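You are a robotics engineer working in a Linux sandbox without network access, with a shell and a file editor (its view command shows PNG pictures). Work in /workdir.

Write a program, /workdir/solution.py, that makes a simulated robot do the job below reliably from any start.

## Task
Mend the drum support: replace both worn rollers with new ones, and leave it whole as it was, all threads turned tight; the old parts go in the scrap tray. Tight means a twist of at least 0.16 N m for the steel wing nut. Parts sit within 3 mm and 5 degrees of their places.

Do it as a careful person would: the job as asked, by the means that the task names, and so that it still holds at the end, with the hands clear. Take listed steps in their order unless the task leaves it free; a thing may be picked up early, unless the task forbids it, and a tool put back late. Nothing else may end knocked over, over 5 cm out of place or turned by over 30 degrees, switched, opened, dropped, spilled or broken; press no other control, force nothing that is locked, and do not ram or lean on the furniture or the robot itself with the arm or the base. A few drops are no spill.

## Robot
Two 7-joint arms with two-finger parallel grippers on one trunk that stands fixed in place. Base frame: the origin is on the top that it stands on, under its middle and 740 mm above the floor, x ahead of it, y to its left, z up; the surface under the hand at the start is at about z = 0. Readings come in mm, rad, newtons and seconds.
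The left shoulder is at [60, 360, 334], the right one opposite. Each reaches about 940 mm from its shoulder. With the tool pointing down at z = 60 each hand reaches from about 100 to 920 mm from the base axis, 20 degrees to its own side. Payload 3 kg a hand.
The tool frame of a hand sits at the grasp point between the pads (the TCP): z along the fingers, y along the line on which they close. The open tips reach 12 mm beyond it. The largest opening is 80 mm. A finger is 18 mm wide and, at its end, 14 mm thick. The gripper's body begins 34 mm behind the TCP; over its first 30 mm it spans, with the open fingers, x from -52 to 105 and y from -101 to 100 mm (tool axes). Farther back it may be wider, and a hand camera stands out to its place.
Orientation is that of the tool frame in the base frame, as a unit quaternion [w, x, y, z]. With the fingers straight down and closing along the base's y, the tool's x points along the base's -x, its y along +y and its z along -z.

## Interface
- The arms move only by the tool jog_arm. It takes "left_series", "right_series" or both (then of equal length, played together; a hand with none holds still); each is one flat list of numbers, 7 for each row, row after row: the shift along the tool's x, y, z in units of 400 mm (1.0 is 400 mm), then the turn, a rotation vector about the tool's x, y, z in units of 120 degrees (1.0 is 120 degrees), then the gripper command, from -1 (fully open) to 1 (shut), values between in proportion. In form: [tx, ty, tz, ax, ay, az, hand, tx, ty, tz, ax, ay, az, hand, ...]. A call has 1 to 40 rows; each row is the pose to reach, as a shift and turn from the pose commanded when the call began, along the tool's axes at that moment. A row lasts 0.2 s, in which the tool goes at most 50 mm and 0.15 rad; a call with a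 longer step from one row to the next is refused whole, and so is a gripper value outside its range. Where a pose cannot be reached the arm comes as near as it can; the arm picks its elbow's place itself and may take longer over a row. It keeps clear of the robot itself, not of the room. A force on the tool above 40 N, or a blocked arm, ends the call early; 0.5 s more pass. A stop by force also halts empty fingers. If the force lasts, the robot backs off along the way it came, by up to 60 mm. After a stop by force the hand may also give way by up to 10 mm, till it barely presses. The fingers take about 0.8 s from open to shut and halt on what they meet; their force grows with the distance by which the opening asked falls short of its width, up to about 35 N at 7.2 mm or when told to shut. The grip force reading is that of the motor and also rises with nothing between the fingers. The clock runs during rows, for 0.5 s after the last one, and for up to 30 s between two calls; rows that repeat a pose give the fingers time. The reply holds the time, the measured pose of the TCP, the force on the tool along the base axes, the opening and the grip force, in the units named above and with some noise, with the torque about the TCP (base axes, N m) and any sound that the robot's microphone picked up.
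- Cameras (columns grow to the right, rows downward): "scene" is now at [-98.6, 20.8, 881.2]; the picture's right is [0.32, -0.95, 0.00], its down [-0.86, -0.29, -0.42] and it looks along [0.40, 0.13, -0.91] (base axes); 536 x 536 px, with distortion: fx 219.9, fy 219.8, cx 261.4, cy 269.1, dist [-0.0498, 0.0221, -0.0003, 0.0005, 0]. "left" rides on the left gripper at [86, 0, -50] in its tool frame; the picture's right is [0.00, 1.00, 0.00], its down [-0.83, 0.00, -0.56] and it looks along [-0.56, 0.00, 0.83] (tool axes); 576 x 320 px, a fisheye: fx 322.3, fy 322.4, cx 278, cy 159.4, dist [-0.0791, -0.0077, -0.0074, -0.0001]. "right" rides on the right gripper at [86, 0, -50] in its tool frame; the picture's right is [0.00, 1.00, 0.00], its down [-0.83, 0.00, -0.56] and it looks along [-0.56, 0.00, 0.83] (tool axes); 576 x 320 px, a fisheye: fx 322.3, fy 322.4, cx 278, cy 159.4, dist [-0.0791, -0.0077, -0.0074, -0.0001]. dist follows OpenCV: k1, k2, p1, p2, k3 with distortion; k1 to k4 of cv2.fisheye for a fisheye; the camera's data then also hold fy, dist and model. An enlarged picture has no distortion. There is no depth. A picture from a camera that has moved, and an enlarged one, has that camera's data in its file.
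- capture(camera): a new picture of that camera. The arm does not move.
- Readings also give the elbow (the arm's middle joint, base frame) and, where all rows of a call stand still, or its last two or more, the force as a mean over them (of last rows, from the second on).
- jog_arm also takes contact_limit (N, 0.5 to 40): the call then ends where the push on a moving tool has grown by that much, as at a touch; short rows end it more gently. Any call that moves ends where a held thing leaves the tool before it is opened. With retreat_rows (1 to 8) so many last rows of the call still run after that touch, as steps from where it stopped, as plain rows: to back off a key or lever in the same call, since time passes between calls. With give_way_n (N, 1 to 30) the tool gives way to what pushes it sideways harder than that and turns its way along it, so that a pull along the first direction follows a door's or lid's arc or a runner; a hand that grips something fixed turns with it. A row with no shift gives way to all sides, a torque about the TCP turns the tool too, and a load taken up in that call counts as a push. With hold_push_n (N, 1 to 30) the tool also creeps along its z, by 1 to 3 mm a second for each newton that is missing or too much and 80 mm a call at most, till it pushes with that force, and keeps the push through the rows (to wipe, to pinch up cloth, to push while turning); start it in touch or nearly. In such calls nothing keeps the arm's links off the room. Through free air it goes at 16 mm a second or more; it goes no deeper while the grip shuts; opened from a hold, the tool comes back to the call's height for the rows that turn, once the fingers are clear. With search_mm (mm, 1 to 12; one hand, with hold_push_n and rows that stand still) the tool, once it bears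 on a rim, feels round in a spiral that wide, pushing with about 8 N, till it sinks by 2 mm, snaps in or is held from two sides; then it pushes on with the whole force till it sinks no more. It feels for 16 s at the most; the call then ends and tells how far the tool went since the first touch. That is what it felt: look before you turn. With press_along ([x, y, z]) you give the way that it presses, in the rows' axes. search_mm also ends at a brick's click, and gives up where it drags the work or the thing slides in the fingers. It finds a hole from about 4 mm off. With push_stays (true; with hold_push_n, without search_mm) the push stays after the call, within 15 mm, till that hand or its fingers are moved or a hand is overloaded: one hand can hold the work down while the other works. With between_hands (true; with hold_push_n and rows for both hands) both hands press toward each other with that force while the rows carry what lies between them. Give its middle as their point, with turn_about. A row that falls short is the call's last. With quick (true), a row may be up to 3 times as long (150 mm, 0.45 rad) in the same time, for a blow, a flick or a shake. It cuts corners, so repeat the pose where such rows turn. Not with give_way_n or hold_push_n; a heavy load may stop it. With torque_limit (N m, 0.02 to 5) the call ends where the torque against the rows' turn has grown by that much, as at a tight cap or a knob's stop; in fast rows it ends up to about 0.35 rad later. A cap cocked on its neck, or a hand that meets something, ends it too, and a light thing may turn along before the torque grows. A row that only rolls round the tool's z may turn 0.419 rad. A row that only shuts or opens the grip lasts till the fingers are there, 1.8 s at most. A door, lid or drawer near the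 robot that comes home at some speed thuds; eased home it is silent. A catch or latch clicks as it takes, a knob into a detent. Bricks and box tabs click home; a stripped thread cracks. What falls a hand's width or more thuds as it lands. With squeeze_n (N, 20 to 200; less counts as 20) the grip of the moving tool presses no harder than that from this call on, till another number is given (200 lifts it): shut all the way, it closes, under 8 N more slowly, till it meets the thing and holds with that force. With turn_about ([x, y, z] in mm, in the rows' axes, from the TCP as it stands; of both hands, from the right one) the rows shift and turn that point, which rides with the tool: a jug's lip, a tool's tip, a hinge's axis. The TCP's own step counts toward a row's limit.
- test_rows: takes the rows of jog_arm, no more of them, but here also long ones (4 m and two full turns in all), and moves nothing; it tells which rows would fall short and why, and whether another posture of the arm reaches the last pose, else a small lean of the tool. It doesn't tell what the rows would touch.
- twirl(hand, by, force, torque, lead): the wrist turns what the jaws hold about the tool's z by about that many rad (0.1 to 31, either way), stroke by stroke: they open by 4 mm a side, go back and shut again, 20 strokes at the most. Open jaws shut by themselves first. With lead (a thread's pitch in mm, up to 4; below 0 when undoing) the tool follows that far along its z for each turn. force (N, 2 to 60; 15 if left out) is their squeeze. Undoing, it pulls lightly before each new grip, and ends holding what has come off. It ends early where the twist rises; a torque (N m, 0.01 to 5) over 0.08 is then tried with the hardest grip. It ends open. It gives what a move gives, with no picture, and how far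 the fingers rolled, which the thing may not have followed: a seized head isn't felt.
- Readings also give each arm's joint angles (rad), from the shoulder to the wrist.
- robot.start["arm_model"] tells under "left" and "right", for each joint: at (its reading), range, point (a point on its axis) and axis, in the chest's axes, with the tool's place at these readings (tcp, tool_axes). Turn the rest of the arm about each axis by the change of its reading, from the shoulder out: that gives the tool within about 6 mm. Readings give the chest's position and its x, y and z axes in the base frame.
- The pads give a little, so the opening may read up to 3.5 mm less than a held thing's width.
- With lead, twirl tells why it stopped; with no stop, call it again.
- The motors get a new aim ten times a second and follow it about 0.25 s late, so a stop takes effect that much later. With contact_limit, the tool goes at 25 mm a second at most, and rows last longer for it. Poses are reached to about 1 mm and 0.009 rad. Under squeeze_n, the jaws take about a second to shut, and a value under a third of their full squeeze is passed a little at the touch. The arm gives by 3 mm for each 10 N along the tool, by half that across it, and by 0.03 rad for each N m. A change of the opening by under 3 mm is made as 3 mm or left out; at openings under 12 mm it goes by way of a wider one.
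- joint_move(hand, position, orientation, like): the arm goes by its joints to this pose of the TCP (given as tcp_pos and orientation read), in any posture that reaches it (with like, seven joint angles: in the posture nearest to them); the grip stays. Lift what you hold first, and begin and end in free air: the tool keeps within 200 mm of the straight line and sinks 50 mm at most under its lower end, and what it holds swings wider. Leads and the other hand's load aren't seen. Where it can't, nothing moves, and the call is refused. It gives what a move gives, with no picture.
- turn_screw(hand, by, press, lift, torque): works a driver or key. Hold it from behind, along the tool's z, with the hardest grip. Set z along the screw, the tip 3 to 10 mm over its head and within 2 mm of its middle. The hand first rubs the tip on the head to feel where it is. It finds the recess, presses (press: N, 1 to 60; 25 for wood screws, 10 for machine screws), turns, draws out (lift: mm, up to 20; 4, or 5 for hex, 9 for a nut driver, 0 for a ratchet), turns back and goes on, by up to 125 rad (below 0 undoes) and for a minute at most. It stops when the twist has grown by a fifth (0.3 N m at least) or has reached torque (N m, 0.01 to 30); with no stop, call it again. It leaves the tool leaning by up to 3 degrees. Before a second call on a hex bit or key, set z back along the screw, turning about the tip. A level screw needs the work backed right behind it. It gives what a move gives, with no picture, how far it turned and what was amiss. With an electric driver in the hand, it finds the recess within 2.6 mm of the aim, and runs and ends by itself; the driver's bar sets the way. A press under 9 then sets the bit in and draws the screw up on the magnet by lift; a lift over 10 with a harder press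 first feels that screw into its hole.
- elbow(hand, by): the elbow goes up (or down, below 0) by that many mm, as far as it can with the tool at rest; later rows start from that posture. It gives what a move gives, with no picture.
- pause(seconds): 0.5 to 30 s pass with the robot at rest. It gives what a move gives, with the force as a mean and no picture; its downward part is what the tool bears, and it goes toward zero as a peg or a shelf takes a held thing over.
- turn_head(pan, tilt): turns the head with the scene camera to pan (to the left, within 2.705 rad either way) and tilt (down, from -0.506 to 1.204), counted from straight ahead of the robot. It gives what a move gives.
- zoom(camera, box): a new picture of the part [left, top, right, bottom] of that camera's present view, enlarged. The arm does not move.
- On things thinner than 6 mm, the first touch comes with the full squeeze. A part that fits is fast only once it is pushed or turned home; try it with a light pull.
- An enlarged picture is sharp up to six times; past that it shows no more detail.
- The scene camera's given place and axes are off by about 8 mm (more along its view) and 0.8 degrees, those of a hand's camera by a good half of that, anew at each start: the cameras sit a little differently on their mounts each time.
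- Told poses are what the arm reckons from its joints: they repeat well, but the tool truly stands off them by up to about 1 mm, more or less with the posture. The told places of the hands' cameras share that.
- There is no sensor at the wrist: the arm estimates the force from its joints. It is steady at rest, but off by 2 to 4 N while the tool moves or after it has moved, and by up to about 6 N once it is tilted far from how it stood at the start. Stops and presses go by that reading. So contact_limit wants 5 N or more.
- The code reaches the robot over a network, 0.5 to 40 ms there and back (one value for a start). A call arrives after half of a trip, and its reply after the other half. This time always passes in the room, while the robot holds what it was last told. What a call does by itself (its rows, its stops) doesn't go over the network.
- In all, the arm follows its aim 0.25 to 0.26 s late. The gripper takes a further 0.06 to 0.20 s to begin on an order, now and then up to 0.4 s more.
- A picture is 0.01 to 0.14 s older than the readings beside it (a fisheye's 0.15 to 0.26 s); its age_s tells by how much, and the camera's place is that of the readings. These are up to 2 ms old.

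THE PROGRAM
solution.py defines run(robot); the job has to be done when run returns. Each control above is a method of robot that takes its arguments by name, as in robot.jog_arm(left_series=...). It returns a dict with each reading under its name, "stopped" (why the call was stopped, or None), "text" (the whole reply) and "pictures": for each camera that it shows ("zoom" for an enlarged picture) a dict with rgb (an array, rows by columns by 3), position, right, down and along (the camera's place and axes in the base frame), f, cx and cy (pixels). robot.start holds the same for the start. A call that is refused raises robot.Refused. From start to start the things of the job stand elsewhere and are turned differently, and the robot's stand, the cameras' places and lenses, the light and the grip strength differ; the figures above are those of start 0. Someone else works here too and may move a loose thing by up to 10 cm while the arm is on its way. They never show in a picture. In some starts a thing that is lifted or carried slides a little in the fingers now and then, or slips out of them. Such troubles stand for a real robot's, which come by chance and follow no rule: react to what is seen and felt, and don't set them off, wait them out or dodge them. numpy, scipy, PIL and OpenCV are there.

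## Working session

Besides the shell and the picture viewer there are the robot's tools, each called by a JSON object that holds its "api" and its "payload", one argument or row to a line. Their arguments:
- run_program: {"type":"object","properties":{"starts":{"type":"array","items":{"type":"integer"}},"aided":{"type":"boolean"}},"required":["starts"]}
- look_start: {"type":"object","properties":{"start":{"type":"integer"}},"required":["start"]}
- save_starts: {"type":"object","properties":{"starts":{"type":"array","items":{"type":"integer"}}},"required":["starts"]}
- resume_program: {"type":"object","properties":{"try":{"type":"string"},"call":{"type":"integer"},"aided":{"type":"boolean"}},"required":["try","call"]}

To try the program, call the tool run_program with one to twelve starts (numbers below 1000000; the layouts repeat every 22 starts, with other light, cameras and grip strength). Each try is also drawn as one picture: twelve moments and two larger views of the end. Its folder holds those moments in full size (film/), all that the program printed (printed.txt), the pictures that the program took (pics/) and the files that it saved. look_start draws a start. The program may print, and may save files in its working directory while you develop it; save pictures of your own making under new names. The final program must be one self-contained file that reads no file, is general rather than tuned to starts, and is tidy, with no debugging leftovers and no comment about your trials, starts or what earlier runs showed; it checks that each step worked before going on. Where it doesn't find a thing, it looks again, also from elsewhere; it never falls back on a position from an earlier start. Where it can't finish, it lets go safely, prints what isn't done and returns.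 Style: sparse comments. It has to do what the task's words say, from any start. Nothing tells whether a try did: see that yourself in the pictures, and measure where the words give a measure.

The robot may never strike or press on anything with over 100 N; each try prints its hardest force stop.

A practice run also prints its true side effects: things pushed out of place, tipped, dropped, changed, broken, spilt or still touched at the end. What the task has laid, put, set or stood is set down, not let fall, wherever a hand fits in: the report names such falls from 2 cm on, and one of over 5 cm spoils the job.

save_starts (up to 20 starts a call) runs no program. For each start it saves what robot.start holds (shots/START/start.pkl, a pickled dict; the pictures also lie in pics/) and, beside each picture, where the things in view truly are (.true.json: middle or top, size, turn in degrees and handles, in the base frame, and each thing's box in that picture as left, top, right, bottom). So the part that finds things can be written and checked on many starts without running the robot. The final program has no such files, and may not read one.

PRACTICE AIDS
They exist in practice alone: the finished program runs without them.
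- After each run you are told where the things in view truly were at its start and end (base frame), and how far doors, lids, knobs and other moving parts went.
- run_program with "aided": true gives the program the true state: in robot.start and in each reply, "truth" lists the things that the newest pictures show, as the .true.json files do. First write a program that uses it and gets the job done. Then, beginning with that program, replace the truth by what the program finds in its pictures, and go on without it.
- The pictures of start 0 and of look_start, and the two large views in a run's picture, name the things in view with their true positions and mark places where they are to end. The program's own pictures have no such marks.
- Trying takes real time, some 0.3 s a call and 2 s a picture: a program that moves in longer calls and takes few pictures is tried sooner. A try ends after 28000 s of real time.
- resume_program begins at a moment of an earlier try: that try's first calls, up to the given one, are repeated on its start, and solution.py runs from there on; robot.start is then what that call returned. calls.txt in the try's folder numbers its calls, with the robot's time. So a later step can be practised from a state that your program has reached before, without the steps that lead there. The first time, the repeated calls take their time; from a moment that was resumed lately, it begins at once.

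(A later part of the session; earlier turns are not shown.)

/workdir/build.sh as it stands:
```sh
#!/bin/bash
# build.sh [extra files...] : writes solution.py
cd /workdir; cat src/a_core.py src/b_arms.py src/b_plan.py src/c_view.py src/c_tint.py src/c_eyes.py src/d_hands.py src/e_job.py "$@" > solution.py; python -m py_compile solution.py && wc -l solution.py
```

```bash
cd /workdir && cat src/c_eyes.py
```

```text
# ---------------------------------------------------------------- looking

class Cameras:
    """Takes pictures with an arm's camera, or with the head's for None, and corrects them for how it sits."""

    def __init__(self, robot, arms):
        self.robot, self.errors, self.tables = robot, {}, {}
        self.first = {arm: self.view(robot.start["pictures"][self.name(arm)], arm) for arm in (None, *arms)}

    @staticmethod
    def name(arm):
        return arm.name if arm else "scene"

    def view(self, picture, arm):
        view = View(picture, arm.tcp, arm.axes, arm.width) if arm else View(picture)
        colour = table_colour(view.rgb)
        if colour is None:
            colour = self.tables.get(arm, self.tables.get(None, np.zeros(3)))
        view.table = self.tables[arm] = colour
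        return view.corrected(self.errors.get(arm, np.zeros(6)))

    def capture(self, arm):
        return self.view(self.robot.capture(camera=self.name(arm))["pictures"][self.name(arm)], arm)

    def enlarge(self, arm, middle, half):
        width, height = self.first[arm].rgb.shape[1::-1]
        u, v = int(np.clip(middle[0], half, width - 1 - half)), int(np.clip(middle[1], 40, height - 41))
        tall = min(half, v, height - 1 - v)
        reply = self.robot.zoom(camera=self.name(arm), box=[u - half, v - tall, u + half, v + tall])
        return self.view(reply["pictures"]["zoom"], arm)

    def zoom(self, arm, point, radius):
        """An enlarged picture of what lies within radius of the point."""
        first = self.first[arm]
        point = first.tcp + first.tool @ arm.axes.T @ (point - arm.tcp)
        lens = first.corrected(self.errors.get(arm, np.zeros(6)))
        return self.enlarge(arm, lens.project(point), int(np.clip(radius * lens.scale(point), 48, 159)))


class Eyes:
    """Moves the cameras about and keeps the room's picture of the things up to date."""

    def __init__(self, robot, room):
        self.room, self.cameras = room, Cameras(robot, room.arms)
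        self.head_views, self.hand_views, self.rollers = [], [], []

    # ---- points of view

    def overview(self):
        """Pictures from the head of all of the table that the arms reach."""
        room = self.room
        for arm in room.arms:
            room.park(arm)
        views = [self.cameras.capture(None)]
        near = np.min([flat_distance(room.ground, arm.chain.shoulder) for arm in room.arms], 0) < 850
        pixels = views[0].project(room.ground[near & (room.ground[:, 3] > 20), :3] * (1, 1, 0))
        low, size = pixels.min(0) - 8, np.ptp(pixels, axis=0) + 16
        tiles = np.ceil(size / 200)
        for tile in grid(*map(np.arange, tiles)):
            views.append(self.cameras.enlarge(None, low + (tile + 0.5) * size / tiles, int((size / tiles).max() / 2) + 8))
        return views

    def look_round(self, arm, point, height, count, radius=None, earlier=()):
        """Pictures of the point from several sides: wide ones, or enlarged to the radius."""
        room = self.room
        room.engage(arm)
        poses, off = outlooks(point, height, 0 if radius else 45)
        lenses = poses[:, :3] + tool_axes(poses) @ (86, 0, -50)
        probes = np.broadcast_to(point + ring(9, 5, 4), (len(poses), 4, 3))
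        clear = unblocked(union(*room.solids()), probes, lenses[:, None], np.arange(14, 110, 4.0)).mean(1)
        views, yaws = [], list(earlier)
        for _ in range(count):
            apart = np.min([np.full(len(poses), 2.2)] + [np.abs(wrap(poses[:, 3] - yaw)) for yaw in yaws], 0)
            try:
                room.travel(arm, room.rank(arm, poses, 80, bonus=25 * apart + 35 * clear - 0.25 * off), opening=80)
            except OutOfReach:
                break
            yaws.append(arm.pose[3])
            views.append(self.cameras.zoom(arm, point, radius) if radius else self.cameras.capture(arm))
        return views

    def look_with_either(self, point, height, count, radius=None):
        """As look_round, with the arm that is handier for it."""
        def bother(arm):
            return abs(flat_distance(point, arm.chain.shoulder) - 480) + 150 * arm.parked
        for arm in sorted(self.room.arms, key=bother):
            views = self.look_round(arm, point, height, count, radius)
            if views:
                return views
        return []

    def lookouts(self, start):
        """Points spread over the table, the nearest to start first."""
        ground = self.room.ground
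        near = np.min([flat_distance(ground, arm.chain.shoulder) for arm in self.room.arms], 0) < 720
        points = ground[near & (ground[:, 3] > 110), :3] * (1, 1, 0)
        while len(points):
            point = points[flat_distance(points, start).argmin()]
            points = points[flat_distance(points, point) > 240]
            yield point

    # ---- the things at the start

    def chart(self):
        """Find the things in the pictures so far, and name those that are missing."""
        room = self.room
        head_views = [view.corrected(self.cameras.errors.get(None, np.zeros(6))) for view in self.head_views]
        views, missing = head_views + self.hand_views, []
        room.ground = table_top(head_views)
        coarse = room.ground[:, :3] * (1, 1, 0)
        fine = (coarse[:, None] + grid([0, 8], [0, 8], [0])).reshape(-1, 3)
        yaws = np.arange(60) * PI / 30
        score, place, yaw = locate(views, SUPPORT_SWATCHES, fine, yaws)
        room.support = Support(place, yaw)
        if score < 0.72:
            missing.append("drum support")
        score, place, yaw = locate(views, TRAY_SWATCHES, fine, yaws[:30])
        room.tray = Tray(place, yaw) if score > 0.75 else None
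        if not (room.tray and self.fit_tray(views, 24)):
            missing.append("scrap tray")
        score, place, yaw = locate(views, LEAFLET_SWATCHES, coarse[(room.ground[:, 2] < 1) & (room.ground[:, 3] > 30)], yaws[30:])
        room.leaflet = Leaflet(place - 5 * heading(yaw + PI / 2), yaw) if score > 0.7 else None
        fine = fine[clearance(room.solids() + room.trunk, fine[:, None] + UP * 15) > 18]
        self.rollers = []
        for _ in range(2):
            score, place, _ = locate(views[1:] or views, ROLLER_SWATCHES, fine, [0])
            if score > 0.66:
                self.rollers.append(place)
                fine = fine[flat_distance(fine, place) > 50]
        return missing + ["new roller"] * (2 - len(self.rollers))

    def survey(self):
        room = self.room
        self.head_views = [self.cameras.first[None]]
        self.chart()
        self.head_views = self.overview()
        missing = self.chart()
        for point in self.lookouts(room.support.centre):
            if not missing:
                break
            self.hand_views += self.look_with_either(point, 330, 2)
            missing = self.chart()
        if missing:
            raise Trouble("not to be found: " + ", ".join(missing))

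    def align(self, support):
        """Turn the head's pictures so that they agree with where a hand has seen the support."""
        eye = self.head_views[0].position
        seen, true = (unit(each.centre + 60 * UP - eye) for each in (self.room.support, support))
        self.cameras.errors[None] = self.cameras.errors.get(None, np.zeros(6)) + np.r_[0, 0, 0, np.cross(seen, true)]
        before = self.room.tray, self.rollers
        if self.chart():
            self.room.tray, self.rollers = before
        self.room.support = support

    def first_look(self, arm):
        support = self.room.support
        for _ in range(3):
            views = self.look_round(arm, support.centre + 60 * UP, 300, 1, earlier=[arm.pose[3]] * (not arm.parked))
            if views:
                places = support.centre + grid(span(64, 8), span(64, 8), [0])
                score, place, yaw = locate(views, SUPPORT_SWATCHES, places, support.yaw + span(0.1, 0.05))
                if score > 0.7:
                    return self.align(Support(place, yaw))

    def gauge(self, arm):
        """Look at both ends of the whole support, to learn where it and the hand's camera truly are.

        Returns the yaws of the wing nuts.
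        """
        sights, yaws = [], {0: [], 1: []}
        for _ in range(2):
            for post, height in ((0, 185), (0, CRUISE), (1, CRUISE), (1, 185)):
                for view in self.look_round(arm, self.room.support.post(post) + 70 * UP, height, 1, 60, yaws[post]):
                    sights.append((view, post))
                    yaws[post].append(arm.pose[3])
            if all(yaws.values()):
                support, error, score = calibrate(sights, self.room.support)
                if score > 0.45:
                    break
        else:
            raise Trouble(f"the {arm.name} hand's camera does not make out the support")
        arm.support, self.cameras.errors[arm] = support, error
        nuts = []
        for post in (0, 1):
            views = [view.corrected(error) for view, seen in sights if seen == post]
            centre = support.post(post) + UP * NUT.seat + NUT.shape.middle
            axes = match(views, NUT.shape, spin(np.arange(24) * PI / 24), centre, np.zeros((1, 3)), [0.5, 0.5, 0.5, 0.003, 0.003, 0.2])[0][1]
            nuts.append(math.atan2(axes[1, 0], axes[0, 0]))
        return nuts

    # ---- checks before and after a step

    def fit_tray(self, views, play):
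        room, tray = self.room, self.room.tray
        rim = tray.centre + Tray.SHAPE.middle
        views = [view for view in views if view.shows(rim + ring(50, 0)).mean() > 0.5]
        if not views:
            return False
        view = max(views, key=lambda view: view.scale(rim) * view.shows(rim + ring(80, 0)).mean() ** 3)
        loads = [placed(arm.load.kind.shape.solid, *arm.carried(arm.pose)) for arm in room.arms if arm.load]
        score, axes, place = match([view], Tray.SHAPE, spin(tray.yaw + span(0.1, 0.025)), rim, grid(span(play, 2), span(play, 2), [0]),
                                   [4, 4, 0.3, 0.003, 0.003, 0.05], loads, pitch=1.5, tries=4, finest=1.5)[0]
        if score < 0.35:
            return False
        room.move_tray(Tray(place, math.atan2(axes[1, 0], axes[0, 0])))
        return True

    def spot_tray(self, arm):
        """Find the tray again, also where it has been moved."""
        room = self.room
        view = self.cameras.capture(arm)
        if not self.fit_tray([view], 16):
            places = room.tray.centre + grid(span(136, 8), span(136, 8), [0])
            score, place, yaw = locate([view], TRAY_SWATCHES, places, np.arange(30) * PI / 30)
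            if score < 0.6:
                raise Setback("the scrap tray is not to be seen")
            room.move_tray(Tray(place, yaw))
            self.fit_tray([view], 16)

    def is_bare(self, arm, points):
        """Whether nothing lies on the table at the points, as far as the hand's camera sees them."""
        view = self.cameras.capture(arm)
        solids = self.room.solids() + [placed(arm.load.kind.shape.solid, *arm.carried(arm.pose))]
        seen = view.shows(points, [lambda points, solid=solid: solid(points) - 4 for solid in solids])
        return (sample(tint(view, "table"), view.project(points))[seen] < 0.3).sum() < 3 + 0.1 * seen.sum()

    def spot(self, arm, part, play):
        """Find a standing part again within play of its place."""
        kind, solids = part.kind, self.room.solids([part])
        view = self.cameras.zoom(arm, part.centre, kind.reach + play + 8)
        yaws = [0] if kind.round else span(0.12, 0.02) if kind is BAR else span(PI / 2, 0.12)
        score, axes, place = match([view], kind.shape, spin(part.yaw + np.array(yaws)), part.centre,
                                   grid(span(play, 1.5), span(play, 1.5), [0]), [4, 4, 0.2, 0.003, 0.003, 0.1], solids)[0]
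        if self.credit([view], kind, score, axes, place, solids) < 1:
            return False
        part.stand(at_height(place, part.place[2]), part.yaw + wrap(math.atan2(axes[1, 0], axes[0, 0]) - part.yaw, PI))
        return True

    def held(self, arm):
        """See how a standing part sits in the jaws, in case it has slid."""
        kind, frame = arm.load.kind, spin(arm.pose[3])
        place, axes = arm.carried(arm.pose)
        centre = place + axes @ kind.shape.middle
        view = self.cameras.zoom(arm, centre, min(kind.reach + 14, 60))
        turns = rotation(np.outer(span(0.3, 0.1), frame[:, 1])) @ axes
        score, seen_axes, seen = match([view], kind.shape, turns, centre, grid(span(10, 1), span(2, 1), span(10, 1)) @ frame.T,
                                       [3, 1.5, 3, 0.01, 0.1, 0.03], pitch=0.6, frame=frame, finest=0.6, tries=4)[0]
        if score < 0.3:
            raise Setback(f"the {kind.name} does not sit in the jaws as it should")
        shift = frame @ ((seen - place) @ frame * (1, 0, 1))
        # One picture tells little along its line of sight, or along the bar.
        unsure = frame[:, 0] if kind is BAR else unit(centre - view.position)
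        shift -= unsure * np.clip(0.7 * (shift @ unsure), -1.5, 1.5)
        pitch = Rotation.from_matrix(seen_axes @ axes.T).as_rotvec() @ frame[:, 1]
        arm.load.place, arm.load.axes = place + shift, rotation(frame[:, 1] * pitch * (abs(pitch) > 0.025)) @ axes
        arm.attach(arm.load)

    def whole(self, arm):
        """Whether both ends of the support look as they should, with black rollers."""
        support, stack = arm.support, stack_shape()
        for post in (0, 1):
            views = self.look_round(arm, support.post(post) + 70 * UP, CRUISE, 1, 60)
            axes = spin(support.yaw + PI * (1 - post))
            _, score = fit_edges(lambda shift: [(view, stack, axes, support.post(post) + shift) for view in views], [1, 1, 1], (2, 1.5, 1.2))
            others = self.room.solids([part for part in self.room.mounted() if part.kind is NEW])
            if score < 0.35 or tinted(views, NEW, axes, support.post(post) + UP * NEW.seat, others) < 0.4:
                return False
        return True

    # ---- finding a part that has gone astray

    @staticmethod
    def credit(views, kind, score, axes, place, solids):
        """How believable a match is by its edges, its tint and its footing; 1 is enough."""
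        points = place + kind.shape.points @ axes.T
        gap = min(points[:, 2].min(), clearance([*solids], points))
        share = tinted(views, kind, axes, place, solids) / (0.15 if kind is NUT else 0.4)
        return (score - 0.02 * max(abs(gap) - 4, 0)) * min(share, 1) / (0.35 if kind is NUT else 0.4)

    def others(self, part):
        """The points of known things that might pass for the part."""
        room = self.room
        things = [other for other in room.resting([part]) if other.kind is part.kind] + [room.leaflet]
        return [thing.points() for thing in things if thing]

    def examine(self, views, part, centre, play, pitch):
        """The likeliest way in which the part lies within play of centre: credit, axes and place."""
        kind, solids = part.kind, self.room.solids([part])
        if kind is BAR:
            centre, yaw, slope = lie_of_bar(views, centre, self.others(part))
            angles = grid(yaw + span(0.03, 0.03), span(0.05, 0.05) - slope, np.arange(20) * PI / 10)
            turns = Rotation.from_euler("ZYX", angles).as_matrix()
            shifts = grid(span(16, 4), span(9, 3), span(12, 3)) @ spin(yaw).T
        else:
            turns = any_turns(kind)
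            shifts = grid(span(play, 2 * pitch), span(play, 2 * pitch), span(min(play, 12), 2 * pitch))
        results = match(views, kind.shape, turns, centre, shifts, [5, 5, 5, 0.3, 0.3, 0.3], solids, pitch, 6, finest=min(pitch, 1.5))
        return max(((self.credit(views, kind, *result, solids), *result[1:]) for result in results), key=lambda result: result[0])

    def guesses(self, views, part):
        """Where the views may show the part, likeliest first."""
        room, kind = self.room, part.kind
        solids = room.solids([part]) + room.trunk
        places = (room.ground[:, None, :3] * (1, 1, 0) + grid([0, 5.3, 10.7], [0, 5.3, 10.7], [20 if kind.lean else 10])).reshape(-1, 3)
        places = places[clearance(solids, places[:, None]) > 4]
        above = room.support.centre + grid(span(140, 5), span(65, 5) + 17, np.arange(28, 115, 7)) @ spin(room.support.yaw).T
        footing = clearance(solids, above[:, None] - UP * places[0, 2] * np.array([0, 1])[:, None])
        on_post = np.min([flat_distance(above, room.support.post(i)) for i in (0, 1)], 0) < 4
        places = np.vstack([places, above[on_post | (np.abs(footing) < 5)]])
        results = []
        for vote, place in suspects(views, kind, places, self.others(part), solids)[:2 if kind is BAR else 7]:
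            if all(np.linalg.norm(place - centre) > kind.reach for credit, centre in results if credit > 0.9):
                showing = [view for view in views if kind is BAR or view.shows(place[None], solids, start=14)[0]]
                if showing:
                    credit, axes, found = self.examine(showing, part, place, *((28, 2.0) if kind.lean else (15, 1.5)))
                    results.append((credit * vote / 0.8, found + axes @ kind.shape.middle if credit > 0.6 else place))
        return [centre for credit, centre in sorted(results, key=lambda result: -result[0])]

    def inspect(self, part, centre, play):
        """Look closely for the part near centre, and take its pose if it is there."""
        room, kind = self.room, part.kind
        radius = None if kind is BAR else kind.reach + play + 8
        views = self.look_with_either(centre, max(CRUISE, centre[2] + 55) + 30 * (kind is BAR), 3, radius)
        if not views:
            return False
        credit, axes, place = self.examine(views, part, centre, play, 1.5 if kind.reach > 25 else 1.0)
        if credit < 1:
            return False
        part.lay(place, axes)
        part.lost, part.post = False, None
        if part.standing:
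            floors = [z for z in (0, PLATE_TOP, Tray.FLOOR * room.tray.holds(part.place)) if abs(part.place[2] - z) < 3]
            part.stand(at_height(part.place, floors[-1] if floors else part.place[2]), part.yaw)
            for post in [0.5] if kind is BAR else [0, 1]:
                if flat_distance(part.place, room.support.post(post)) < 4 and PLATE_TOP + 5 < part.place[2] < STUD_TOP - 3:
                    part.post = post
        return True

    def searches(self, start):
        yield self.look_with_either(start, 200, 3)
        yield self.overview()[1:]
        for point in self.lookouts(start):
            yield self.look_with_either(point, 200, 3)

    def find(self, part):
        """Search round the place where the part was last known, and then all over the table."""
        part.lost, tried = True, []
        for views in self.searches(at_height(part.place, 20)):
            guesses = self.guesses(views, part) if views else []
            for centre in [centre for centre in guesses if sum(np.linalg.norm(centre - old) < 12 for old in tried) < 2][:3]:
                tried.append(centre)
                if self.inspect(part, centre, 12):
                    return
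        raise Trouble(f"the {part.kind.name} is not to be found")
```

```bash
cd /workdir && cat src/d_hands.py src/e_job.py
```

```text
# ---------------------------------------------------------------- handling

class Hands:
    """Taking, carrying and placing the parts."""

    def __init__(self, room, eyes):
        self.room, self.eyes = room, eyes

    # ---- taking hold

    def grip_poses(self, arm, part, kind, ignore=()):
        """Poses for holding a standing part in the usual way, best first."""
        yaws = None if kind.round else turns_of([part.yaw + FLAT, part.yaw - FLAT] if kind is NUT else [part.yaw], PI)
        below = self.room.mounted() if part.post is not None and not kind.lean else []
        return self.room.rank(arm, stances(part.place, kind, yaws), kind.opening, [part, *below, *ignore])

    def can_take(self, arm, part, kind, ignore=()):
        return part.standing and len(self.grip_poses(arm, part, kind, ignore)) > 0

    @staticmethod
    def confirm_load(arm):
        kind = arm.load.kind
        if arm.stopped or abs(arm.width - kind.width) > 2.5:
            raise Setback(f"the {kind.name} is not safe in the hand: {arm.stopped or 'it has turned in the jaws'}")

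    @staticmethod
    def close_on(arm, part, pose, width, play):
        """Come down to the pose and shut the jaws on a part of about that width."""
        opening = arm.opening
        part.lost, part.done = True, False
        if arm.feel_down(pose[2], step=4, limit=8):
            raise Setback(f"the hand met something on its way down to the {part.kind.name}")
        arm.grip(0)
        if abs(arm.width - width) > play or arm.width < 2.5:
            arm.grip(opening)
            raise Setback(f"the jaws missed the {part.kind.name}")
        part.lost = False

    def grasp(self, arm, part, pose):
        kind = part.kind
        self.close_on(arm, part, pose, kind.width, 2.5)
        square = wrap(pose[3] - FLAT - part.yaw, PI / 4) if kind is NUT else wrap(pose[3] - part.yaw, PI) * (kind is BAR)
        part.stand(pose[:3] - UP * kind.grip - heading(pose[3]) * (2.0 if pose[4] else 0.0), part.yaw + square)
        arm.attach(part)

    @staticmethod
    def lift(arm):
        """Raise the held part clear of everything."""
        part = arm.load
        hang = -(arm.load_points() @ arm.aim_axes[2]).min()
        if not arm.move(at_height(arm.pose, max(hover(arm.pose)[2], STUD_TOP + 14 + hang)), step=8 if part.post is not None else 15):
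            raise Setback(f"the {part.kind.name} does not come up: {arm.stopped}")
        part.post = None

    def take(self, arm, part, kind):
        self.room.engage(arm)
        if part.post is None:
            self.take_loose(arm, part, kind)
        elif kind is NUT:
            self.unscrew(arm, part)
        else:
            part.place = at_height(arm.support.post(part.post), part.place[2])
            pose = self.room.travel(arm, self.grip_poses(arm, part, kind), kind.opening)
            arm.move(at_height(pose, pose[2] + 24), step=12)
            self.grasp(arm, part, pose)
        self.lift(arm)
        self.confirm_load(arm)

    def take_loose(self, arm, part, kind):
        for _ in range(4):
            pose = self.room.travel(arm, self.grip_poses(arm, part, kind), kind.opening)
            place, yaw = part.place.copy(), part.yaw
            for play in (24, 6):
                if not self.eyes.spot(arm, part, play):
                    part.lost = True
                    raise Setback(f"the {kind.name} is not where it was")
                turned = 0 if kind.round else wrap(part.yaw - yaw, PI)
                if flat_distance(part.place, place) > 12 or abs(turned) > 0.2:
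                    break
                aim = stances(part.place, kind, [pose[3] + turned])[0]
                arm.move(at_height(aim, arm.pose[2]), at_height(aim, part.place[2] + kind.height + 32), step=20, rest=2)
            else:
                return self.grasp(arm, part, aim)
        raise Setback(f"the {kind.name} does not keep still")

    def rough_ways(self, arm, part, ignore=()):
        """Clear ways to take a part however it lies: the pose, the opening, and a pose to draw it out to."""
        room, rows = self.room, rough_grips(part)
        slides = np.vstack([np.zeros(3), *(ring(radius, 0, 8) for radius in (12, 25, 40))]) + 2 * UP
        for row in room.rank(arm, rows, rows[:, 5], ignore, rows[:, 6])[:30]:
            pose, opening = row[:5], row[5]
            if room.way_gap(hand_points(opening, 9), [hover(pose), pose], ignore) > 1:
                body = np.vstack([hand_points(opening - 8, 12), (part.points() - pose[:3]) @ tool_axes(pose)])
                for out in pose + np.pad(slides, ((0, 0), (0, 2))):
                    if room.way_gap(body, [at_height(pose, out[2]), out, hover(out)], [part, *ignore]) > -2:
                        yield pose, opening, out
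                        break

    def take_rough(self, arm, part):
        """True if this arm has taken the part."""
        for _, (pose, opening, out) in zip(range(6), self.rough_ways(arm, part)):
            self.room.engage(arm)
            try:
                self.room.travel(arm, [pose], opening)
            except OutOfReach:
                continue
            arm.move(at_height(pose, min(arm.pose[2], max(pose[2], part.points()[:, 2].max()) + 25)), step=15)
            self.close_on(arm, part, pose, opening / 2, opening / 2 - 1)
            arm.attach(part)
            arm.move(at_height(pose, out[2]), out, step=5)
            self.lift(arm)
            return True
        return False

    # ---- letting go

    @staticmethod
    def release(arm, opening):
        arm.load = None
        arm.grip(opening)
        arm.move(at_height(arm.pose, arm.pose[2] + 24), step=8)
        arm.move(at_height(arm.pose, max(CRUISE, arm.pose[2])))

    @staticmethod
    def lower(arm, z):
        """Lower the held part till it bears. Return how far above z that was."""
        for _ in range(4):
            before = arm.pose[2]
            if not arm.feel_down(z - 5) or arm.pose[2] < z + 2.5 or arm.pose[2] > before - 2.2:
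                break
            arm.move(at_height(arm.pose, arm.pose[2] + 1.5))
        arm.stopped = None
        return arm.tcp[2] - z

    def set_down(self, arm, pose, floor, opening):
        part = arm.load
        if not arm.move(at_height(pose, arm.pose[2]), at_height(pose, pose[2] + (36 if floor else 14)), step=20):
            raise Setback(f"the {part.kind.name} met something on its way down")
        high = self.lower(arm, pose[2])
        part.place, part.axes = arm.carried(pose)
        part.lost = not part.standing or abs(high) > 6
        if not part.lost:
            part.stand(at_height(part.place, floor), part.yaw)
        self.release(arm, opening)

    def set_aside(self, arm, takers=()):
        """Put the held part on a bare spot, as near to upright as can be, where the takers (arm, kind) can have it."""
        room, part = self.room, arm.load
        kind, yaw = part.kind, arm.pose[3]
        part.place, part.axes = arm.carried(arm.pose)
        lean = arm.pose[4] if part.standing else righting(part, *arm.pose[3:])[0]
        opening = min(80, max(kind.opening, arm.width + 16))
        load, hand = (points @ tool_axes([0, 0, 0, 0, lean]).T for points in (arm.load_points(), hand_points(arm.width, 20)))
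        foot = at_height((load.min(0) + load.max(0)) / 2, min(load[:, 2].min(), hand[:, 2].min()))
        along = yaw + wrap(room.support.yaw - yaw, PI)
        for yaws in np.array([[along], [yaw], [yaw + 0.8], [yaw - 0.8]]) if kind is BAR else [np.arange(-5.0, 5.0, PI / 24)]:
            outline = (load - foot) @ spin(yaws[0]).T if kind is BAR else ring(kind.reach + 12 * (not part.standing), 10)
            for spot in room.bare_spots(outline, [arm, *(taker for taker, _ in takers)]):
                poses = room.rank(arm, np.column_stack([spot - spin(yaws) @ foot, yaws, np.full(len(yaws), lean)]), opening)
                if not len(poses):
                    continue
                there = Part(kind, spot, part.yaw + poses[0, 3] - yaw)
                if not all(self.can_take(taker, there, way) for taker, way in takers):
                    continue
                try:
                    pose = room.travel(arm, poses[:1])
                except OutOfReach:
                    continue
                if self.eyes.is_bare(arm, spot + np.vstack([outline * (1, 1, 0), grid(span(36, 6), span(36, 6), [0])])):
                    return self.set_down(arm, pose, 0.0, opening)
        raise Trouble(f"there is no room on the table for the {kind.name}")

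    def free(self, arm):
        """Put down safely whatever the hand holds, and take the hand out from among the things."""
        part = arm.load
        if part:
            try:
                if part.post is None:
                    self.lift(arm)
                    self.set_aside(arm)
            except Trouble:
                pass
            if arm.load:
                self.lower(arm, 15)
                part.place, part.axes = arm.carried(arm.pose)
                self.release(arm, min(80, max(part.kind.opening, arm.width + 12)))
            part.lost = True
        if arm.pose[2] < CRUISE - 3:
            arm.move(hover(arm.pose), step=10)

    # ---- putting parts on the posts

    def thread(self, arm, place, seat, yaw):
        """Lower the held part over the post at place till its foot is at seat."""
        part = arm.load
        for _ in range(3):
            self.eyes.held(arm)
            pose = np.array([0, 0, 0, yaw, np.clip(righting(part, *arm.pose[3:])[0], arm.pose[4] - 0.3, arm.pose[4] + 0.3)])
            pose[:3] = place - arm.carried(pose)[0]
            goal, top = pose[2] + seat, pose[2] + STUD_TOP + 5
            arm.move(at_height(pose, max(arm.pose[2], top)), at_height(pose, top), step=8)
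            for feels in range(4):
                self.confirm_load(arm)
                if abs(self.lower(arm, goal)) < (3.5 if part.kind is NUT else 5.5):
                    return self.confirm_load(arm)
                if feels < 3:
                    arm.play([arm.pose] * 3, 0, hold_push_n=7, search_mm=5, press_along=(arm.aim_axes.T @ -UP).tolist())
                    arm.move(np.array([*arm.pose[:2], arm.pose[2] + 1, *pose[3:]]))
            arm.move(at_height(arm.pose, top + 12), step=8, rest=2)
            arm.trim()
        raise Setback(f"the {part.kind.name} does not go on")

    def put_on(self, arm, part, post):
        room, kind = self.room, part.kind
        place = arm.support.post(post)
        there = Part(kind, place + UP * kind.seat, arm.support.yaw, post)
        poses = self.grip_poses(arm, there, kind)
        if kind is BAR:
            flipped = np.cos(part.yaw + poses[:, 3] - arm.pose[3] - there.yaw) < 0
            poses = poses[np.argsort(flipped, kind="stable")]
        pose = room.travel(arm, poses)
        self.thread(arm, place, kind.seat, pose[3])
        part.stand(there.place, there.yaw)
        part.post, part.done = post, True
        self.release(arm, kind.opening)

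    # ---- the wing nuts

    def roll_range(self, arm, place):
        """The widest run of yaws through which the hand can turn over a post."""
        poses = stances(at_height(place, NUT.seat), NUT, np.arange(-5.2, 5.2, 0.05))
        room, gap = self.room.check(arm, poses, hand_points(60, 25), self.room.solids(self.room.mounted()))
        good = np.concatenate([[0], (room > 0.1) & (gap > 5), [0]])
        runs = np.flatnonzero(np.diff(good)).reshape(-1, 2)
        if not len(runs):
            return np.zeros(2)
        first, end = runs[np.diff(runs).argmax()]
        return poses[[first, end - 1], 3]

    def over_nut(self, arm, place, grip_yaw, opening=None):
        """Go over a post at that yaw or its opposite. Return the pose, and the lower end of a half turn that holds it."""
        low, high = self.roll_range(arm, place)
        starts = np.arange(low, high - PI, 0.02)
        into = (grip_yaw - starts) % PI
        scores = np.minimum(np.minimum(starts - low, high - PI - starts), 0.4) + np.minimum(into, 1.7) - 3 * np.maximum(into - 2.9, 0)
        order = np.argsort(-scores)
        pose = self.room.travel(arm, stances(place, NUT, (starts + into)[order]), opening)
        return pose, starts[order][np.abs((starts + into)[order] - pose[3]) < 0.01][0]

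    def turn_nut(self, arm, yaw, **options):
        """Roll the hand to yaw, following the thread. True if nothing stopped it."""
        nut, before = arm.load, arm.pose[3]
        free = arm.move(arm.pose + (yaw - before) * np.array([0, 0, THREAD_PITCH / (2 * PI), 1, 0]), **options)
        turned = arm.pose[3] - before
        nut.stand(nut.place + UP * turned * THREAD_PITCH / (2 * PI), nut.yaw + turned)
        return free

    def swing_back(self, arm, yaw):
        """Let go of the nut, roll to yaw and grip it again."""
        pose = stances(arm.load.place, NUT, [yaw])[0]
        rows = np.vstack([arm.pose, between(arm.pose, pose, 5, 0.4)])
        half = len(rows) // 2 + 1
        if not (arm.play(rows[:half], 56) and arm.play([*rows[half:], pose, pose], [56] * (len(rows) - half + 1) + [0])):
            raise Setback("the hand was stopped at a wing nut")
        self.confirm_load(arm)
        arm.attach(arm.load)

    def unscrew(self, arm, nut):
        nut.place = at_height(arm.support.post(nut.post), nut.place[2])
        pose, start = self.over_nut(arm, nut.place, nut.yaw + FLAT, 56)
        arm.move(at_height(pose, pose[2] + 24), step=12)
        self.grasp(arm, nut, pose)
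        for stroke in range(20):
            self.turn_nut(arm, start + PI, turn=0.39 if stroke else 0.2)
            self.confirm_load(arm)
            if nut.place[2] > NUT.seat + 7:
                pose, z = arm.pose, arm.tcp[2]
                arm.move(at_height(pose, pose[2] + 4), rest=2)
                if arm.tcp[2] - z > 2.2:
                    return
                arm.move(pose)
            self.swing_back(arm, start)
        raise Setback("a wing nut does not come off")

    def screw_on(self, arm, nut, post):
        place = arm.support.post(post)
        grip = arm.support.yaw + arm.pose[3] - nut.yaw
        pose, start = self.over_nut(arm, place + UP * NUT.seat, grip)
        self.thread(arm, place, NUT.seat + 9, pose[3])
        nut.stand(place + UP * (NUT.seat + 9), arm.support.yaw)
        nut.post, stalls = post, 0
        while nut.place[2] > NUT.seat - 3 and stalls < 3:
            left = nut.place[2] - NUT.seat
            if self.turn_nut(arm, start, turn=0.39 if left > 2 else 0.14, torque_limit=0.5):
                self.confirm_load(arm)
                self.swing_back(arm, start + PI)
            elif nut.place[2] < NUT.seat + 1:
                nut.done = True
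                return self.release(arm, 56)
            else:
                stalls += 1
        raise Setback("a wing nut does not come tight")

    # ---- the scrap tray

    def tray_poses(self, arm):
        """Poses for standing a roller in a free end of the tray."""
        tray = self.room.tray
        inside = [part for part in self.room.resting() if tray.holds(part.centre)]
        spots = tray.centre + grid([-38, -34, -30, 30, 34, 38] if inside else [-35, 35], [0], [Tray.FLOOR]) @ spin(tray.yaw).T
        space = clearance([tray.solid()] + [part.solid() for part in inside], spots[:, None] + WORN.shape.points)
        poses = [stances(spot, upright(WORN), np.arange(-5.0, 5.0, PI / 36)) for spot in spots]
        space = np.repeat(space, len(poses[0]))
        return self.room.rank(arm, np.vstack(poses)[space > 2], WORN.width + 8, bonus=3 * np.minimum(space[space > 2], 8))

    def into_tray(self, arm):
        room, part = self.room, arm.load
        for _ in range(4):
            tray = room.tray
            pose = room.travel(arm, self.tray_poses(arm))
            self.eyes.spot_tray(arm)
            if flat_distance(room.tray.centre, tray.centre) < 2 and abs(wrap(room.tray.yaw - tray.yaw, PI)) < 0.03:
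                self.eyes.held(arm)
                pose[:3] += pose[:3] - UP * WORN.grip - arm.carried(pose)[0]
                self.set_down(arm, pose, Tray.FLOOR, WORN.width + 8)
                part.done = not part.lost
                return
        raise Setback("the scrap tray does not keep still")


# ---------------------------------------------------------------- the job

Step = namedtuple("Step", "text action")


class Job:
    def __init__(self, robot):
        self.room = Room([Arm(robot, "left"), Arm(robot, "right")])
        self.eyes = Eyes(robot, self.room)
        self.hands = Hands(self.room, self.eyes)
        self.worker, self.checked = None, False
        self.worn, self.fittings = [], []

    def prepare(self):
        room, eyes = self.room, self.eyes
        eyes.survey()
        far, near = sorted(room.arms, key=lambda arm: -flat_distance(room.support.centre, arm.chain.shoulder))
        eyes.first_look(far)
        eyes.gauge(far)
        eyes.align(far.support)
        yaws = eyes.gauge(near)
        support = room.support = near.support
        nuts = [Part(NUT, support.post(i) + UP * NUT.seat, yaws[i], i) for i in (0, 1)]
        bar = Part(BAR, support.centre + UP * BAR.seat, support.yaw, 0.5)
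        sleeves, self.worn = ([Part(kind, support.post(i) + UP * kind.seat, 0.0, i) for i in (0, 1)] for kind in (SLEEVE, WORN))
        new = [Part(NEW, place) for place in eyes.rollers]
        room.parts = [*nuts, bar, *sleeves, *self.worn, *new]
        self.fittings = [*zip(new, (0, 1)), *zip(sleeves, (0, 1)), (bar, 0.5), *zip(nuts, (0, 1))]
        self.worker = max(room.arms, key=lambda arm: self.fitness(arm, new))

    def fitness(self, arm, new):
        """How much of the job this arm can do alone."""
        hands, posts = self.hands, [self.room.support.post(i) for i in (0, 1)]
        turns = min(np.ptp(hands.roll_range(arm, post)) for post in posts) > 1.25 * PI
        reaches = sum(hands.can_take(arm, part, NEW) for part in new) + 2 * (len(hands.tray_poses(arm)) > 0)
        return 100 * turns + reaches - flat_distance(np.array(posts), arm.chain.shoulder).max() / 300

    def taker(self, part):
        """The arm that is to put the part in its place, and the way in which it holds it."""
        if part.kind is not WORN:
            return self.worker, part.kind
        return self.worker if len(self.hands.tray_poses(self.worker)) else self.room.other(self.worker), upright(WORN)

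    # ---- steps

    def remove(self, part):
        taker = self.taker(part)
        self.hands.take(self.worker, part, part.kind)
        self.hands.set_aside(self.worker, [taker])

    def shift(self, part, depth=0):
        """Move a loose part to where its taker can have it, turning it toward upright."""
        hands, taker = self.hands, self.taker(part)
        arms = taker[0], self.room.other(taker[0])
        for arm in arms:
            for kind in (upright(part.kind), part.kind):
                if hands.can_take(arm, part, kind):
                    hands.take(arm, part, kind)
                    return hands.set_aside(arm, [taker])
        for arm in arms:
            if hands.take_rough(arm, part):
                hands.set_aside(arm, [taker])
                part.lost = True
                return self.eyes.inspect(part, part.centre, 16)
        if part.kind is WORN and self.room.tray.holds(part.centre):
            part.done = True
        else:
            self.make_room(part, depth)

    def make_room(self, part, depth):
        """Move away what keeps the hands from a part."""
        room = self.room
        near = [other for other in room.resting([part]) if other.solid()(part.points()).min() < 70]
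        mounted = sorted(room.mounted(), key=lambda other: -other.place[2])
        groups = [[other] for other in near if other.post is None and depth < 2] + [near + mounted] * bool(set(near) & set(mounted))
        for group in groups:
            if any(next(self.hands.rough_ways(arm, part, group), None) for arm in room.arms):
                return self.remove(mounted[0]) if len(group) > 1 else self.shift(group[0], depth + 1)
        raise Trouble(f"no hand can get at the {part.kind.name}")

    def scrap(self, part):
        arm, kind = self.taker(part)
        if not self.hands.can_take(arm, part, kind):
            return self.shift(part)
        self.hands.take(arm, part, kind)
        self.hands.into_tray(arm)

    def fit(self, part, post):
        hands, arm, kind = self.hands, self.worker, part.kind
        if not hands.can_take(arm, part, kind):
            arm, there = self.room.other(arm), Part(kind, self.room.support.post(post) + UP * kind.seat, 0.0, post)
            if not (kind is NEW and hands.can_take(arm, part, kind) and hands.can_take(arm, there, kind)):
                return self.shift(part)
        hands.take(arm, part, kind)
        if kind is NUT:
            hands.screw_on(arm, part, post)
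        else:
            hands.put_on(arm, part, post)

    def check(self):
        """Look over the finished work."""
        room, eyes = self.room, self.eyes
        if not (eyes.whole(self.worker) or eyes.whole(room.other(self.worker))):
            raise Trouble("the support does not look as it should")
        arm = min(room.arms, key=lambda arm: abs(flat_distance(room.tray.centre, arm.chain.shoulder) - 480))
        if eyes.look_round(arm, room.tray.centre, 170, 1):
            eyes.spot_tray(arm)
            for part in self.worn:
                if part.standing and not eyes.spot(arm, part, 12):
                    eyes.find(part)
                part.done = room.tray.holds(part.centre)
        self.checked = all(part.done for part in self.worn)

    def steps(self):
        """What is still to do, in its order."""
        room = self.room
        for part in room.parts:
            if part.lost:
                yield Step(f"find the {part.kind.name}", partial(self.eyes.find, part))
            elif part.post is None and not part.done and (part.place[2] > 1 or not part.standing):
                yield Step(f"stand the {part.kind.name} on the table", partial(self.shift, part))
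        lowest = min([part.place[2] for part in room.mounted() if not part.done], default=np.inf)
        for part in sorted(room.mounted(), key=lambda part: -part.place[2]):
            if not part.done or part.place[2] > lowest + 3:
                yield Step(f"take off the {part.kind.name}", partial(self.remove, part))
        for part in self.worn:
            if not part.done:
                yield Step("put the worn roller in the scrap tray", partial(self.scrap, part))
        for part, post in self.fittings:
            if not part.done:
                yield Step(f"fit the {part.kind.name}", partial(self.fit, part, post))
        if not self.checked:
            yield Step("check the work", self.check)

    def work(self):
        self.prepare()
        setbacks = 0
        for _ in range(70):
            step = next(self.steps(), None)
            if step is None:
                return
            print("Next:", step.text)
            try:
                step.action()
            except Setback as setback:
                print("Setback:", setback)
                setbacks += 1
                if setbacks == 14:
                    break
                for arm in self.room.arms:
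                    self.hands.free(arm)
        raise Trouble("too much has gone wrong")

    def withdraw(self):
        for action in (self.hands.free, self.room.park):
            for arm in self.room.arms:
                try:
                    action(arm)
                except Trouble as trouble:
                    print("While withdrawing:", trouble)


def run(robot):
    job = Job(robot)
    try:
        job.work()
        print("The drum support is mended.")
    except (Trouble, robot.Refused) as trouble:
        print(f"Stopped: {trouble}.")
        print("Not done:", "; ".join(step.text for step in job.steps()) if job.fittings else "the whole job")
    if job.room.support:
        job.withdraw()
```

```bash
cd /workdir && ./build.sh dev/trace.py && ls runs | tail -5
```

```text
2136 solution.py
019_start4
020_start21
020_start3
020_start6
020_start7
```

{"api": "run_program", "payload": {
  "starts": [0],
  "aided": true
}}

```text
start 0: the program ran to its end; ended at 884 s after 544 calls; force stops 0; side effects: none; picture: runs/021_start0/film.png
truly, at the start (base frame, mm): new roller middle [149.0, 72.0, 15.0], turned -81.0 degrees; spacer sleeve middle [407.0, 244.0, 67.0], turned -135.0 degrees; new roller middle [124.0, -123.0, 15.0], turned -153.0 degrees; spacer sleeve middle [279.0, 117.0, 67.0], turned -135.0 degrees; tie bar middle [343.0, 180.0, 86.0], turned -135.0 degrees; idler pulley middle [375.0, 148.0, 37.0], turned -135.0 degrees; steel wing nut middle [407.0, 244.0, 92.0], turned -135.0 degrees; steel wing nut middle [279.0, 117.0, 92.0], turned -135.0 degrees; pulley clip middle [375.0, 148.0, 52.0], turned -135.0 degrees; worn roller middle [407.0, 244.0, 43.0], turned -135.0 degrees; worn roller middle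 [279.0, 117.0, 43.0], turned -135.0 degrees; drum scrap top [457.0, 442.0, 4.0], turned -140.0 degrees; drum support leaflet middle [583.0, 77.0, 133.0], turned -117.0 degrees; scrap tray middle [457.0, 442.0, 18.0], turned -140.0 degrees
truly, at the end (base frame, mm): new roller middle [279.0, 117.0, 43.0], turned -81.0 degrees; new roller middle [406.0, 245.0, 43.0], turned -153.0 degrees; spacer sleeve middle [279.0, 117.0, 67.0], turned 148.0 degrees; tie bar middle [343.0, 181.0, 86.0], turned -135.0 degrees; idler pulley middle [375.0, 148.0, 37.0], turned -135.0 degrees; steel wing nut middle [407.0, 244.0, 92.0], turned 45.0 degrees; steel wing nut middle [279.0, 117.0, 92.0], turned -136.0 degrees; pulley clip middle [375.0, 148.0, 52.0], turned -135.0 degrees; worn roller middle [430.0, 419.0, 19.0], turned -158.0 degrees; worn roller middle [480.0, 461.0, 19.0], turned 84.0 degrees; drum scrap top [457.0, 442.0, 4.0], turned -140.0 degrees
542 The drum support is mended.
```

```bash
cd /workdir && cat runs/021_start0/trace.txt
```

```text
  locate blue 0.83 [337.0, 170.0] 226
  locate red 0.94 [444.0, 422.0] 41
  tray 0 False 0.12 [444.0, 422.3] 40.7
  locate -table 0.94 [495.0, 107.0] 244
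  locate black 0.7 [144.0, 60.0] 0
  locate black 0.67 [123.0, -136.0] 0
  locate blue 0.93 [340.0, 168.0] 224
  locate red 0.98 [443.0, 424.0] 40
  tray 9 True 0.42 [447.1, 426.8] 40.3
  locate -table 0.99 [497.0, 104.0] 244
  locate black 1.0 [123.0, -138.0] 0
  locate black 1.0 [146.0, 58.0] 0
  locate blue 0.9 [347.0, 187.0] 224
  locate blue 0.93 [348.0, 188.0] 224
  locate red 0.94 [457.0, 452.0] 42
  tray 12 True 0.56 [456.8, 452.6] 40.9
  locate -table 0.99 [504.0, 124.0] 245
  locate black 1.0 [129.0, -120.0] 0
  locate black 1.0 [152.0, 75.0] 0
  calibrate 30 [342.4, 180.6, 0.0] [2.2, -3.7, 2.7] [0.15, 0.08, 0.25] 0.68
  nut yaws [-0.1, -0.1]
  locate blue 0.93 [343.0, 181.0] 224
  locate red 0.95 [449.0, 441.0] 41
  tray 30 True 0.59 [450.8, 443.4] 40.7
  locate -table 0.99 [499.0, 117.0] 244
  locate black 1.0 [125.0, -126.0] 0
  locate black 1.0 [148.0, 70.0] 0
  calibrate 46 [342.5, 181.1, 0.0] [-0.2, -0.2, -5.8] [-0.19, 0.15, 0.22] 0.68
  nut yaws [-0.1, 0.1]
46 Next: take off the wing nut
  closed 52 left [406.15, 244.79, 95.5, 1.18, 0.0] 19.7
  lower 112 0.1
115 Next: take off the wing nut
  closed 120 left [278.9, 117.47, 95.5, -1.96, 0.0] 19.7
  lower 183 0.4
186 Next: take off the tie bar
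  closed 192 left [342.53, 181.13, 95.0, -2.36, 0.0] 5.8
  lower 198 -0.1
201 Next: take off the sleeve
  closed 207 left [406.15, 244.79, 73.0, -2.38, 0.0] 20.2
  lower 213 0.1
216 Next: take off the sleeve
  closed 221 left [278.9, 117.47, 73.0, -1.33, 0.0] 19.0
  lower 227 -0.7
230 Next: take off the worn roller
  closed 235 left [404.7, 243.41, 51.0, -2.38, 0.66] 57.4
  lower 241 0.2
244 Next: take off the worn roller
  closed 250 left [277.45, 116.1, 51.0, -2.38, 0.66] 57.4
  lower 256 0.2
259 Next: put the worn roller in the scrap tray
  spot 263 True 0.64 0.98 [311.1, -175.7, 15.0] tilt 0 err [0.1, 0.3, 0.0] true tilt 0
  spot 265 True 0.7 0.94 [311.0, -175.7, 15.0] tilt 0 err [0.0, 0.3, 0.0] true tilt 0
  closed 268 left [311.04, -175.66, 23.0, 0.37, 0.0] 57.1
  tray 272 True 0.66 [456.2, 441.8] 39.8
  tray 276 True 0.67 [456.4, 441.7] 39.9
  held 277 0.65 [-0.3, 0.2, 0.3] [428.9, 419.4, 127.4] tilt 0 err [-0.1, 0.4, 0.4] true tilt 0
  lower 279 0.1
282 Next: put the worn roller in the scrap tray
  spot 286 True 0.69 0.99 [646.2, 432.1, 15.0] tilt 0 err [-0.8, 0.1, 0.0] true tilt 0
  spot 288 True 0.71 0.96 [646.7, 432.2, 15.0] tilt 0 err [-0.3, 0.2, 0.0] true tilt 0
  closed 291 left [646.65, 432.22, 23.0, 0.37, 0.0] 57.4
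  tray 296 True 0.74 [457.5, 441.3] 40.0
  held 297 0.62 [0.2, -0.0, 0.4] [479.4, 461.1, 127.3] tilt 0 err [0.4, 0.1, 0.3] true tilt 0
  lower 299 0.3
302 Next: fit the new roller
  spot 306 True 0.77 0.91 [123.4, -122.9, 15.0] tilt 0 err [-0.6, 0.1, 0.0] true tilt 0
  spot 308 True 0.73 0.88 [122.6, -123.1, 15.0] tilt 0 err [-1.4, -0.1, 0.0] true tilt 0
  closed 311 left [124.58, -122.65, 23.0, 0.24, 0.66] 55.8
  held 316 0.67 [-1.9, -0.1, 0.5] [406.3, 244.8, 127.6] tilt 0 err [0.3, -0.2, -0.4] true tilt 0
  lower 318 -0.3
321 Next: fit the new roller
  spot 325 True 0.76 0.89 [148.8, 72.5, 15.0] tilt 0 err [-0.2, 0.5, 0.0] true tilt 0
  spot 327 True 0.71 0.84 [148.6, 72.4, 15.0] tilt 0 err [-0.4, 0.4, 0.0] true tilt 0
  closed 330 left [150.55, 72.08, 23.0, -0.16, 0.66] 56.2
  held 334 0.64 [-1.9, -0.0, 0.2] [279.1, 117.4, 127.4] tilt 0 err [0.1, 0.4, -0.6] true tilt 0
  lower 336 0.2
339 Next: fit the sleeve
  spot 343 True 0.69 0.98 [487.7, 337.1, 9.0] tilt 0 err [-1.3, 0.1, 0.0] true tilt 0
  spot 345 True 0.72 0.98 [488.0, 337.1, 9.0] tilt 0 err [-1.0, 0.1, 0.0] true tilt 0
  closed 348 left [488.05, 337.1, 15.0, -1.33, 0.0] 20.2
  held 353 0.71 [0.0, 0.1, 0.5] [406.2, 244.8, 129.6] tilt 0 err [0.2, 0.8, -0.4] true tilt 0
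  lower 355 -0.0
358 Next: fit the sleeve
  spot 362 True 0.69 0.96 [296.4, -30.8, 9.0] tilt 0 err [-0.6, 1.2, 0.0] true tilt 0
  spot 364 True 0.74 0.95 [295.7, -31.1, 9.0] tilt 0 err [-1.3, 0.9, 0.0] true tilt 0
  closed 367 left [295.74, -31.11, 15.0, -2.51, 0.0] 19.0
  held 372 0.61 [-0.3, -0.1, -0.1] [279.2, 117.7, 129.0] tilt 0 err [0.2, 0.7, -0.0] true tilt 0
  lower 374 0.2
377 Next: fit the tie bar
  spot 381 True 0.65 0.88 [392.0, 576.9, 10.0] tilt 0 err [-0.0, 0.9, 0.0] true tilt 0
  spot 383 True 0.69 0.97 [391.3, 576.2, 10.0] tilt 0 err [-0.7, 0.2, 0.0] true tilt 0
  closed 386 left [391.29, 576.24, 19.0, -2.36, 0.0] 5.8
  held 391 0.53 [0.1, 0.1, 0.3] [342.4, 181.0, 126.3] tilt 0 err [0.4, 0.0, 0.3] true tilt 0
  lower 393 0.3
396 Next: fit the wing nut
  spot 400 True 0.58 0.75 [248.8, -95.1, 11.0] tilt 0 err [-0.2, 0.9, -0.0] true tilt 0
  spot 402 True 0.63 0.62 [248.8, -95.2, 11.0] tilt 0 err [-0.2, 0.8, -0.0] true tilt 0
  closed 405 left [248.82, -95.16, 14.5, -3.42, 0.0] 19.7
  held 410 0.49 [0.5, -0.1, 0.4] [406.6, 245.0, 131.9] tilt 0 err [0.6, 0.0, -0.1] true tilt 1
  lower 412 0.6
  stop 460 stopped in row 8 (left hand): the torque grew by the amount asked; the commanded pose is now the measured one
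  torque [-0.01, -0.04, 0.4] [-0.24, -0.02, -0.03]
  tight at 463 80.91
463 Next: fit the wing nut
  spot 466 True 0.54 0.88 [216.4, -14.7, 11.0] tilt 0 err [-0.6, 1.3, -0.0] true tilt 0
  spot 468 True 0.6 0.69 [216.0, -15.1, 11.0] tilt 0 err [-1.0, 0.9, -0.0] true tilt 0
  closed 471 left [216.0, -15.13, 14.5, -1.19, 0.0] 19.7
  held 476 0.41 [0.7, -0.3, 0.0] [278.7, 116.9, 131.6] tilt 0 err [-0.3, 0.9, 0.6] true tilt 0
  lower 478 1.1
  stop 526 stopped in row 19 (left hand): the torque grew by the amount asked; the commanded pose is now the measured one
  torque [0.08, 0.03, -0.01] [-0.2, 0.01, -0.02]
  tight at 529 80.72
529 Next: check the work
  whole 535 True 0.49 0.85
  tray 540 True 0.59 [456.6, 442.2] 40.0
  spot 541 True 0.69 0.82 [429.3, 419.5, 19.0] tilt 0 err [-0.7, 0.5, 0.0] true tilt 0
  spot 542 True 0.7 0.85 [479.3, 461.7, 19.0] tilt 0 err [-0.7, 0.7, 0.0] true tilt 0
542 The drum support is mended.
```

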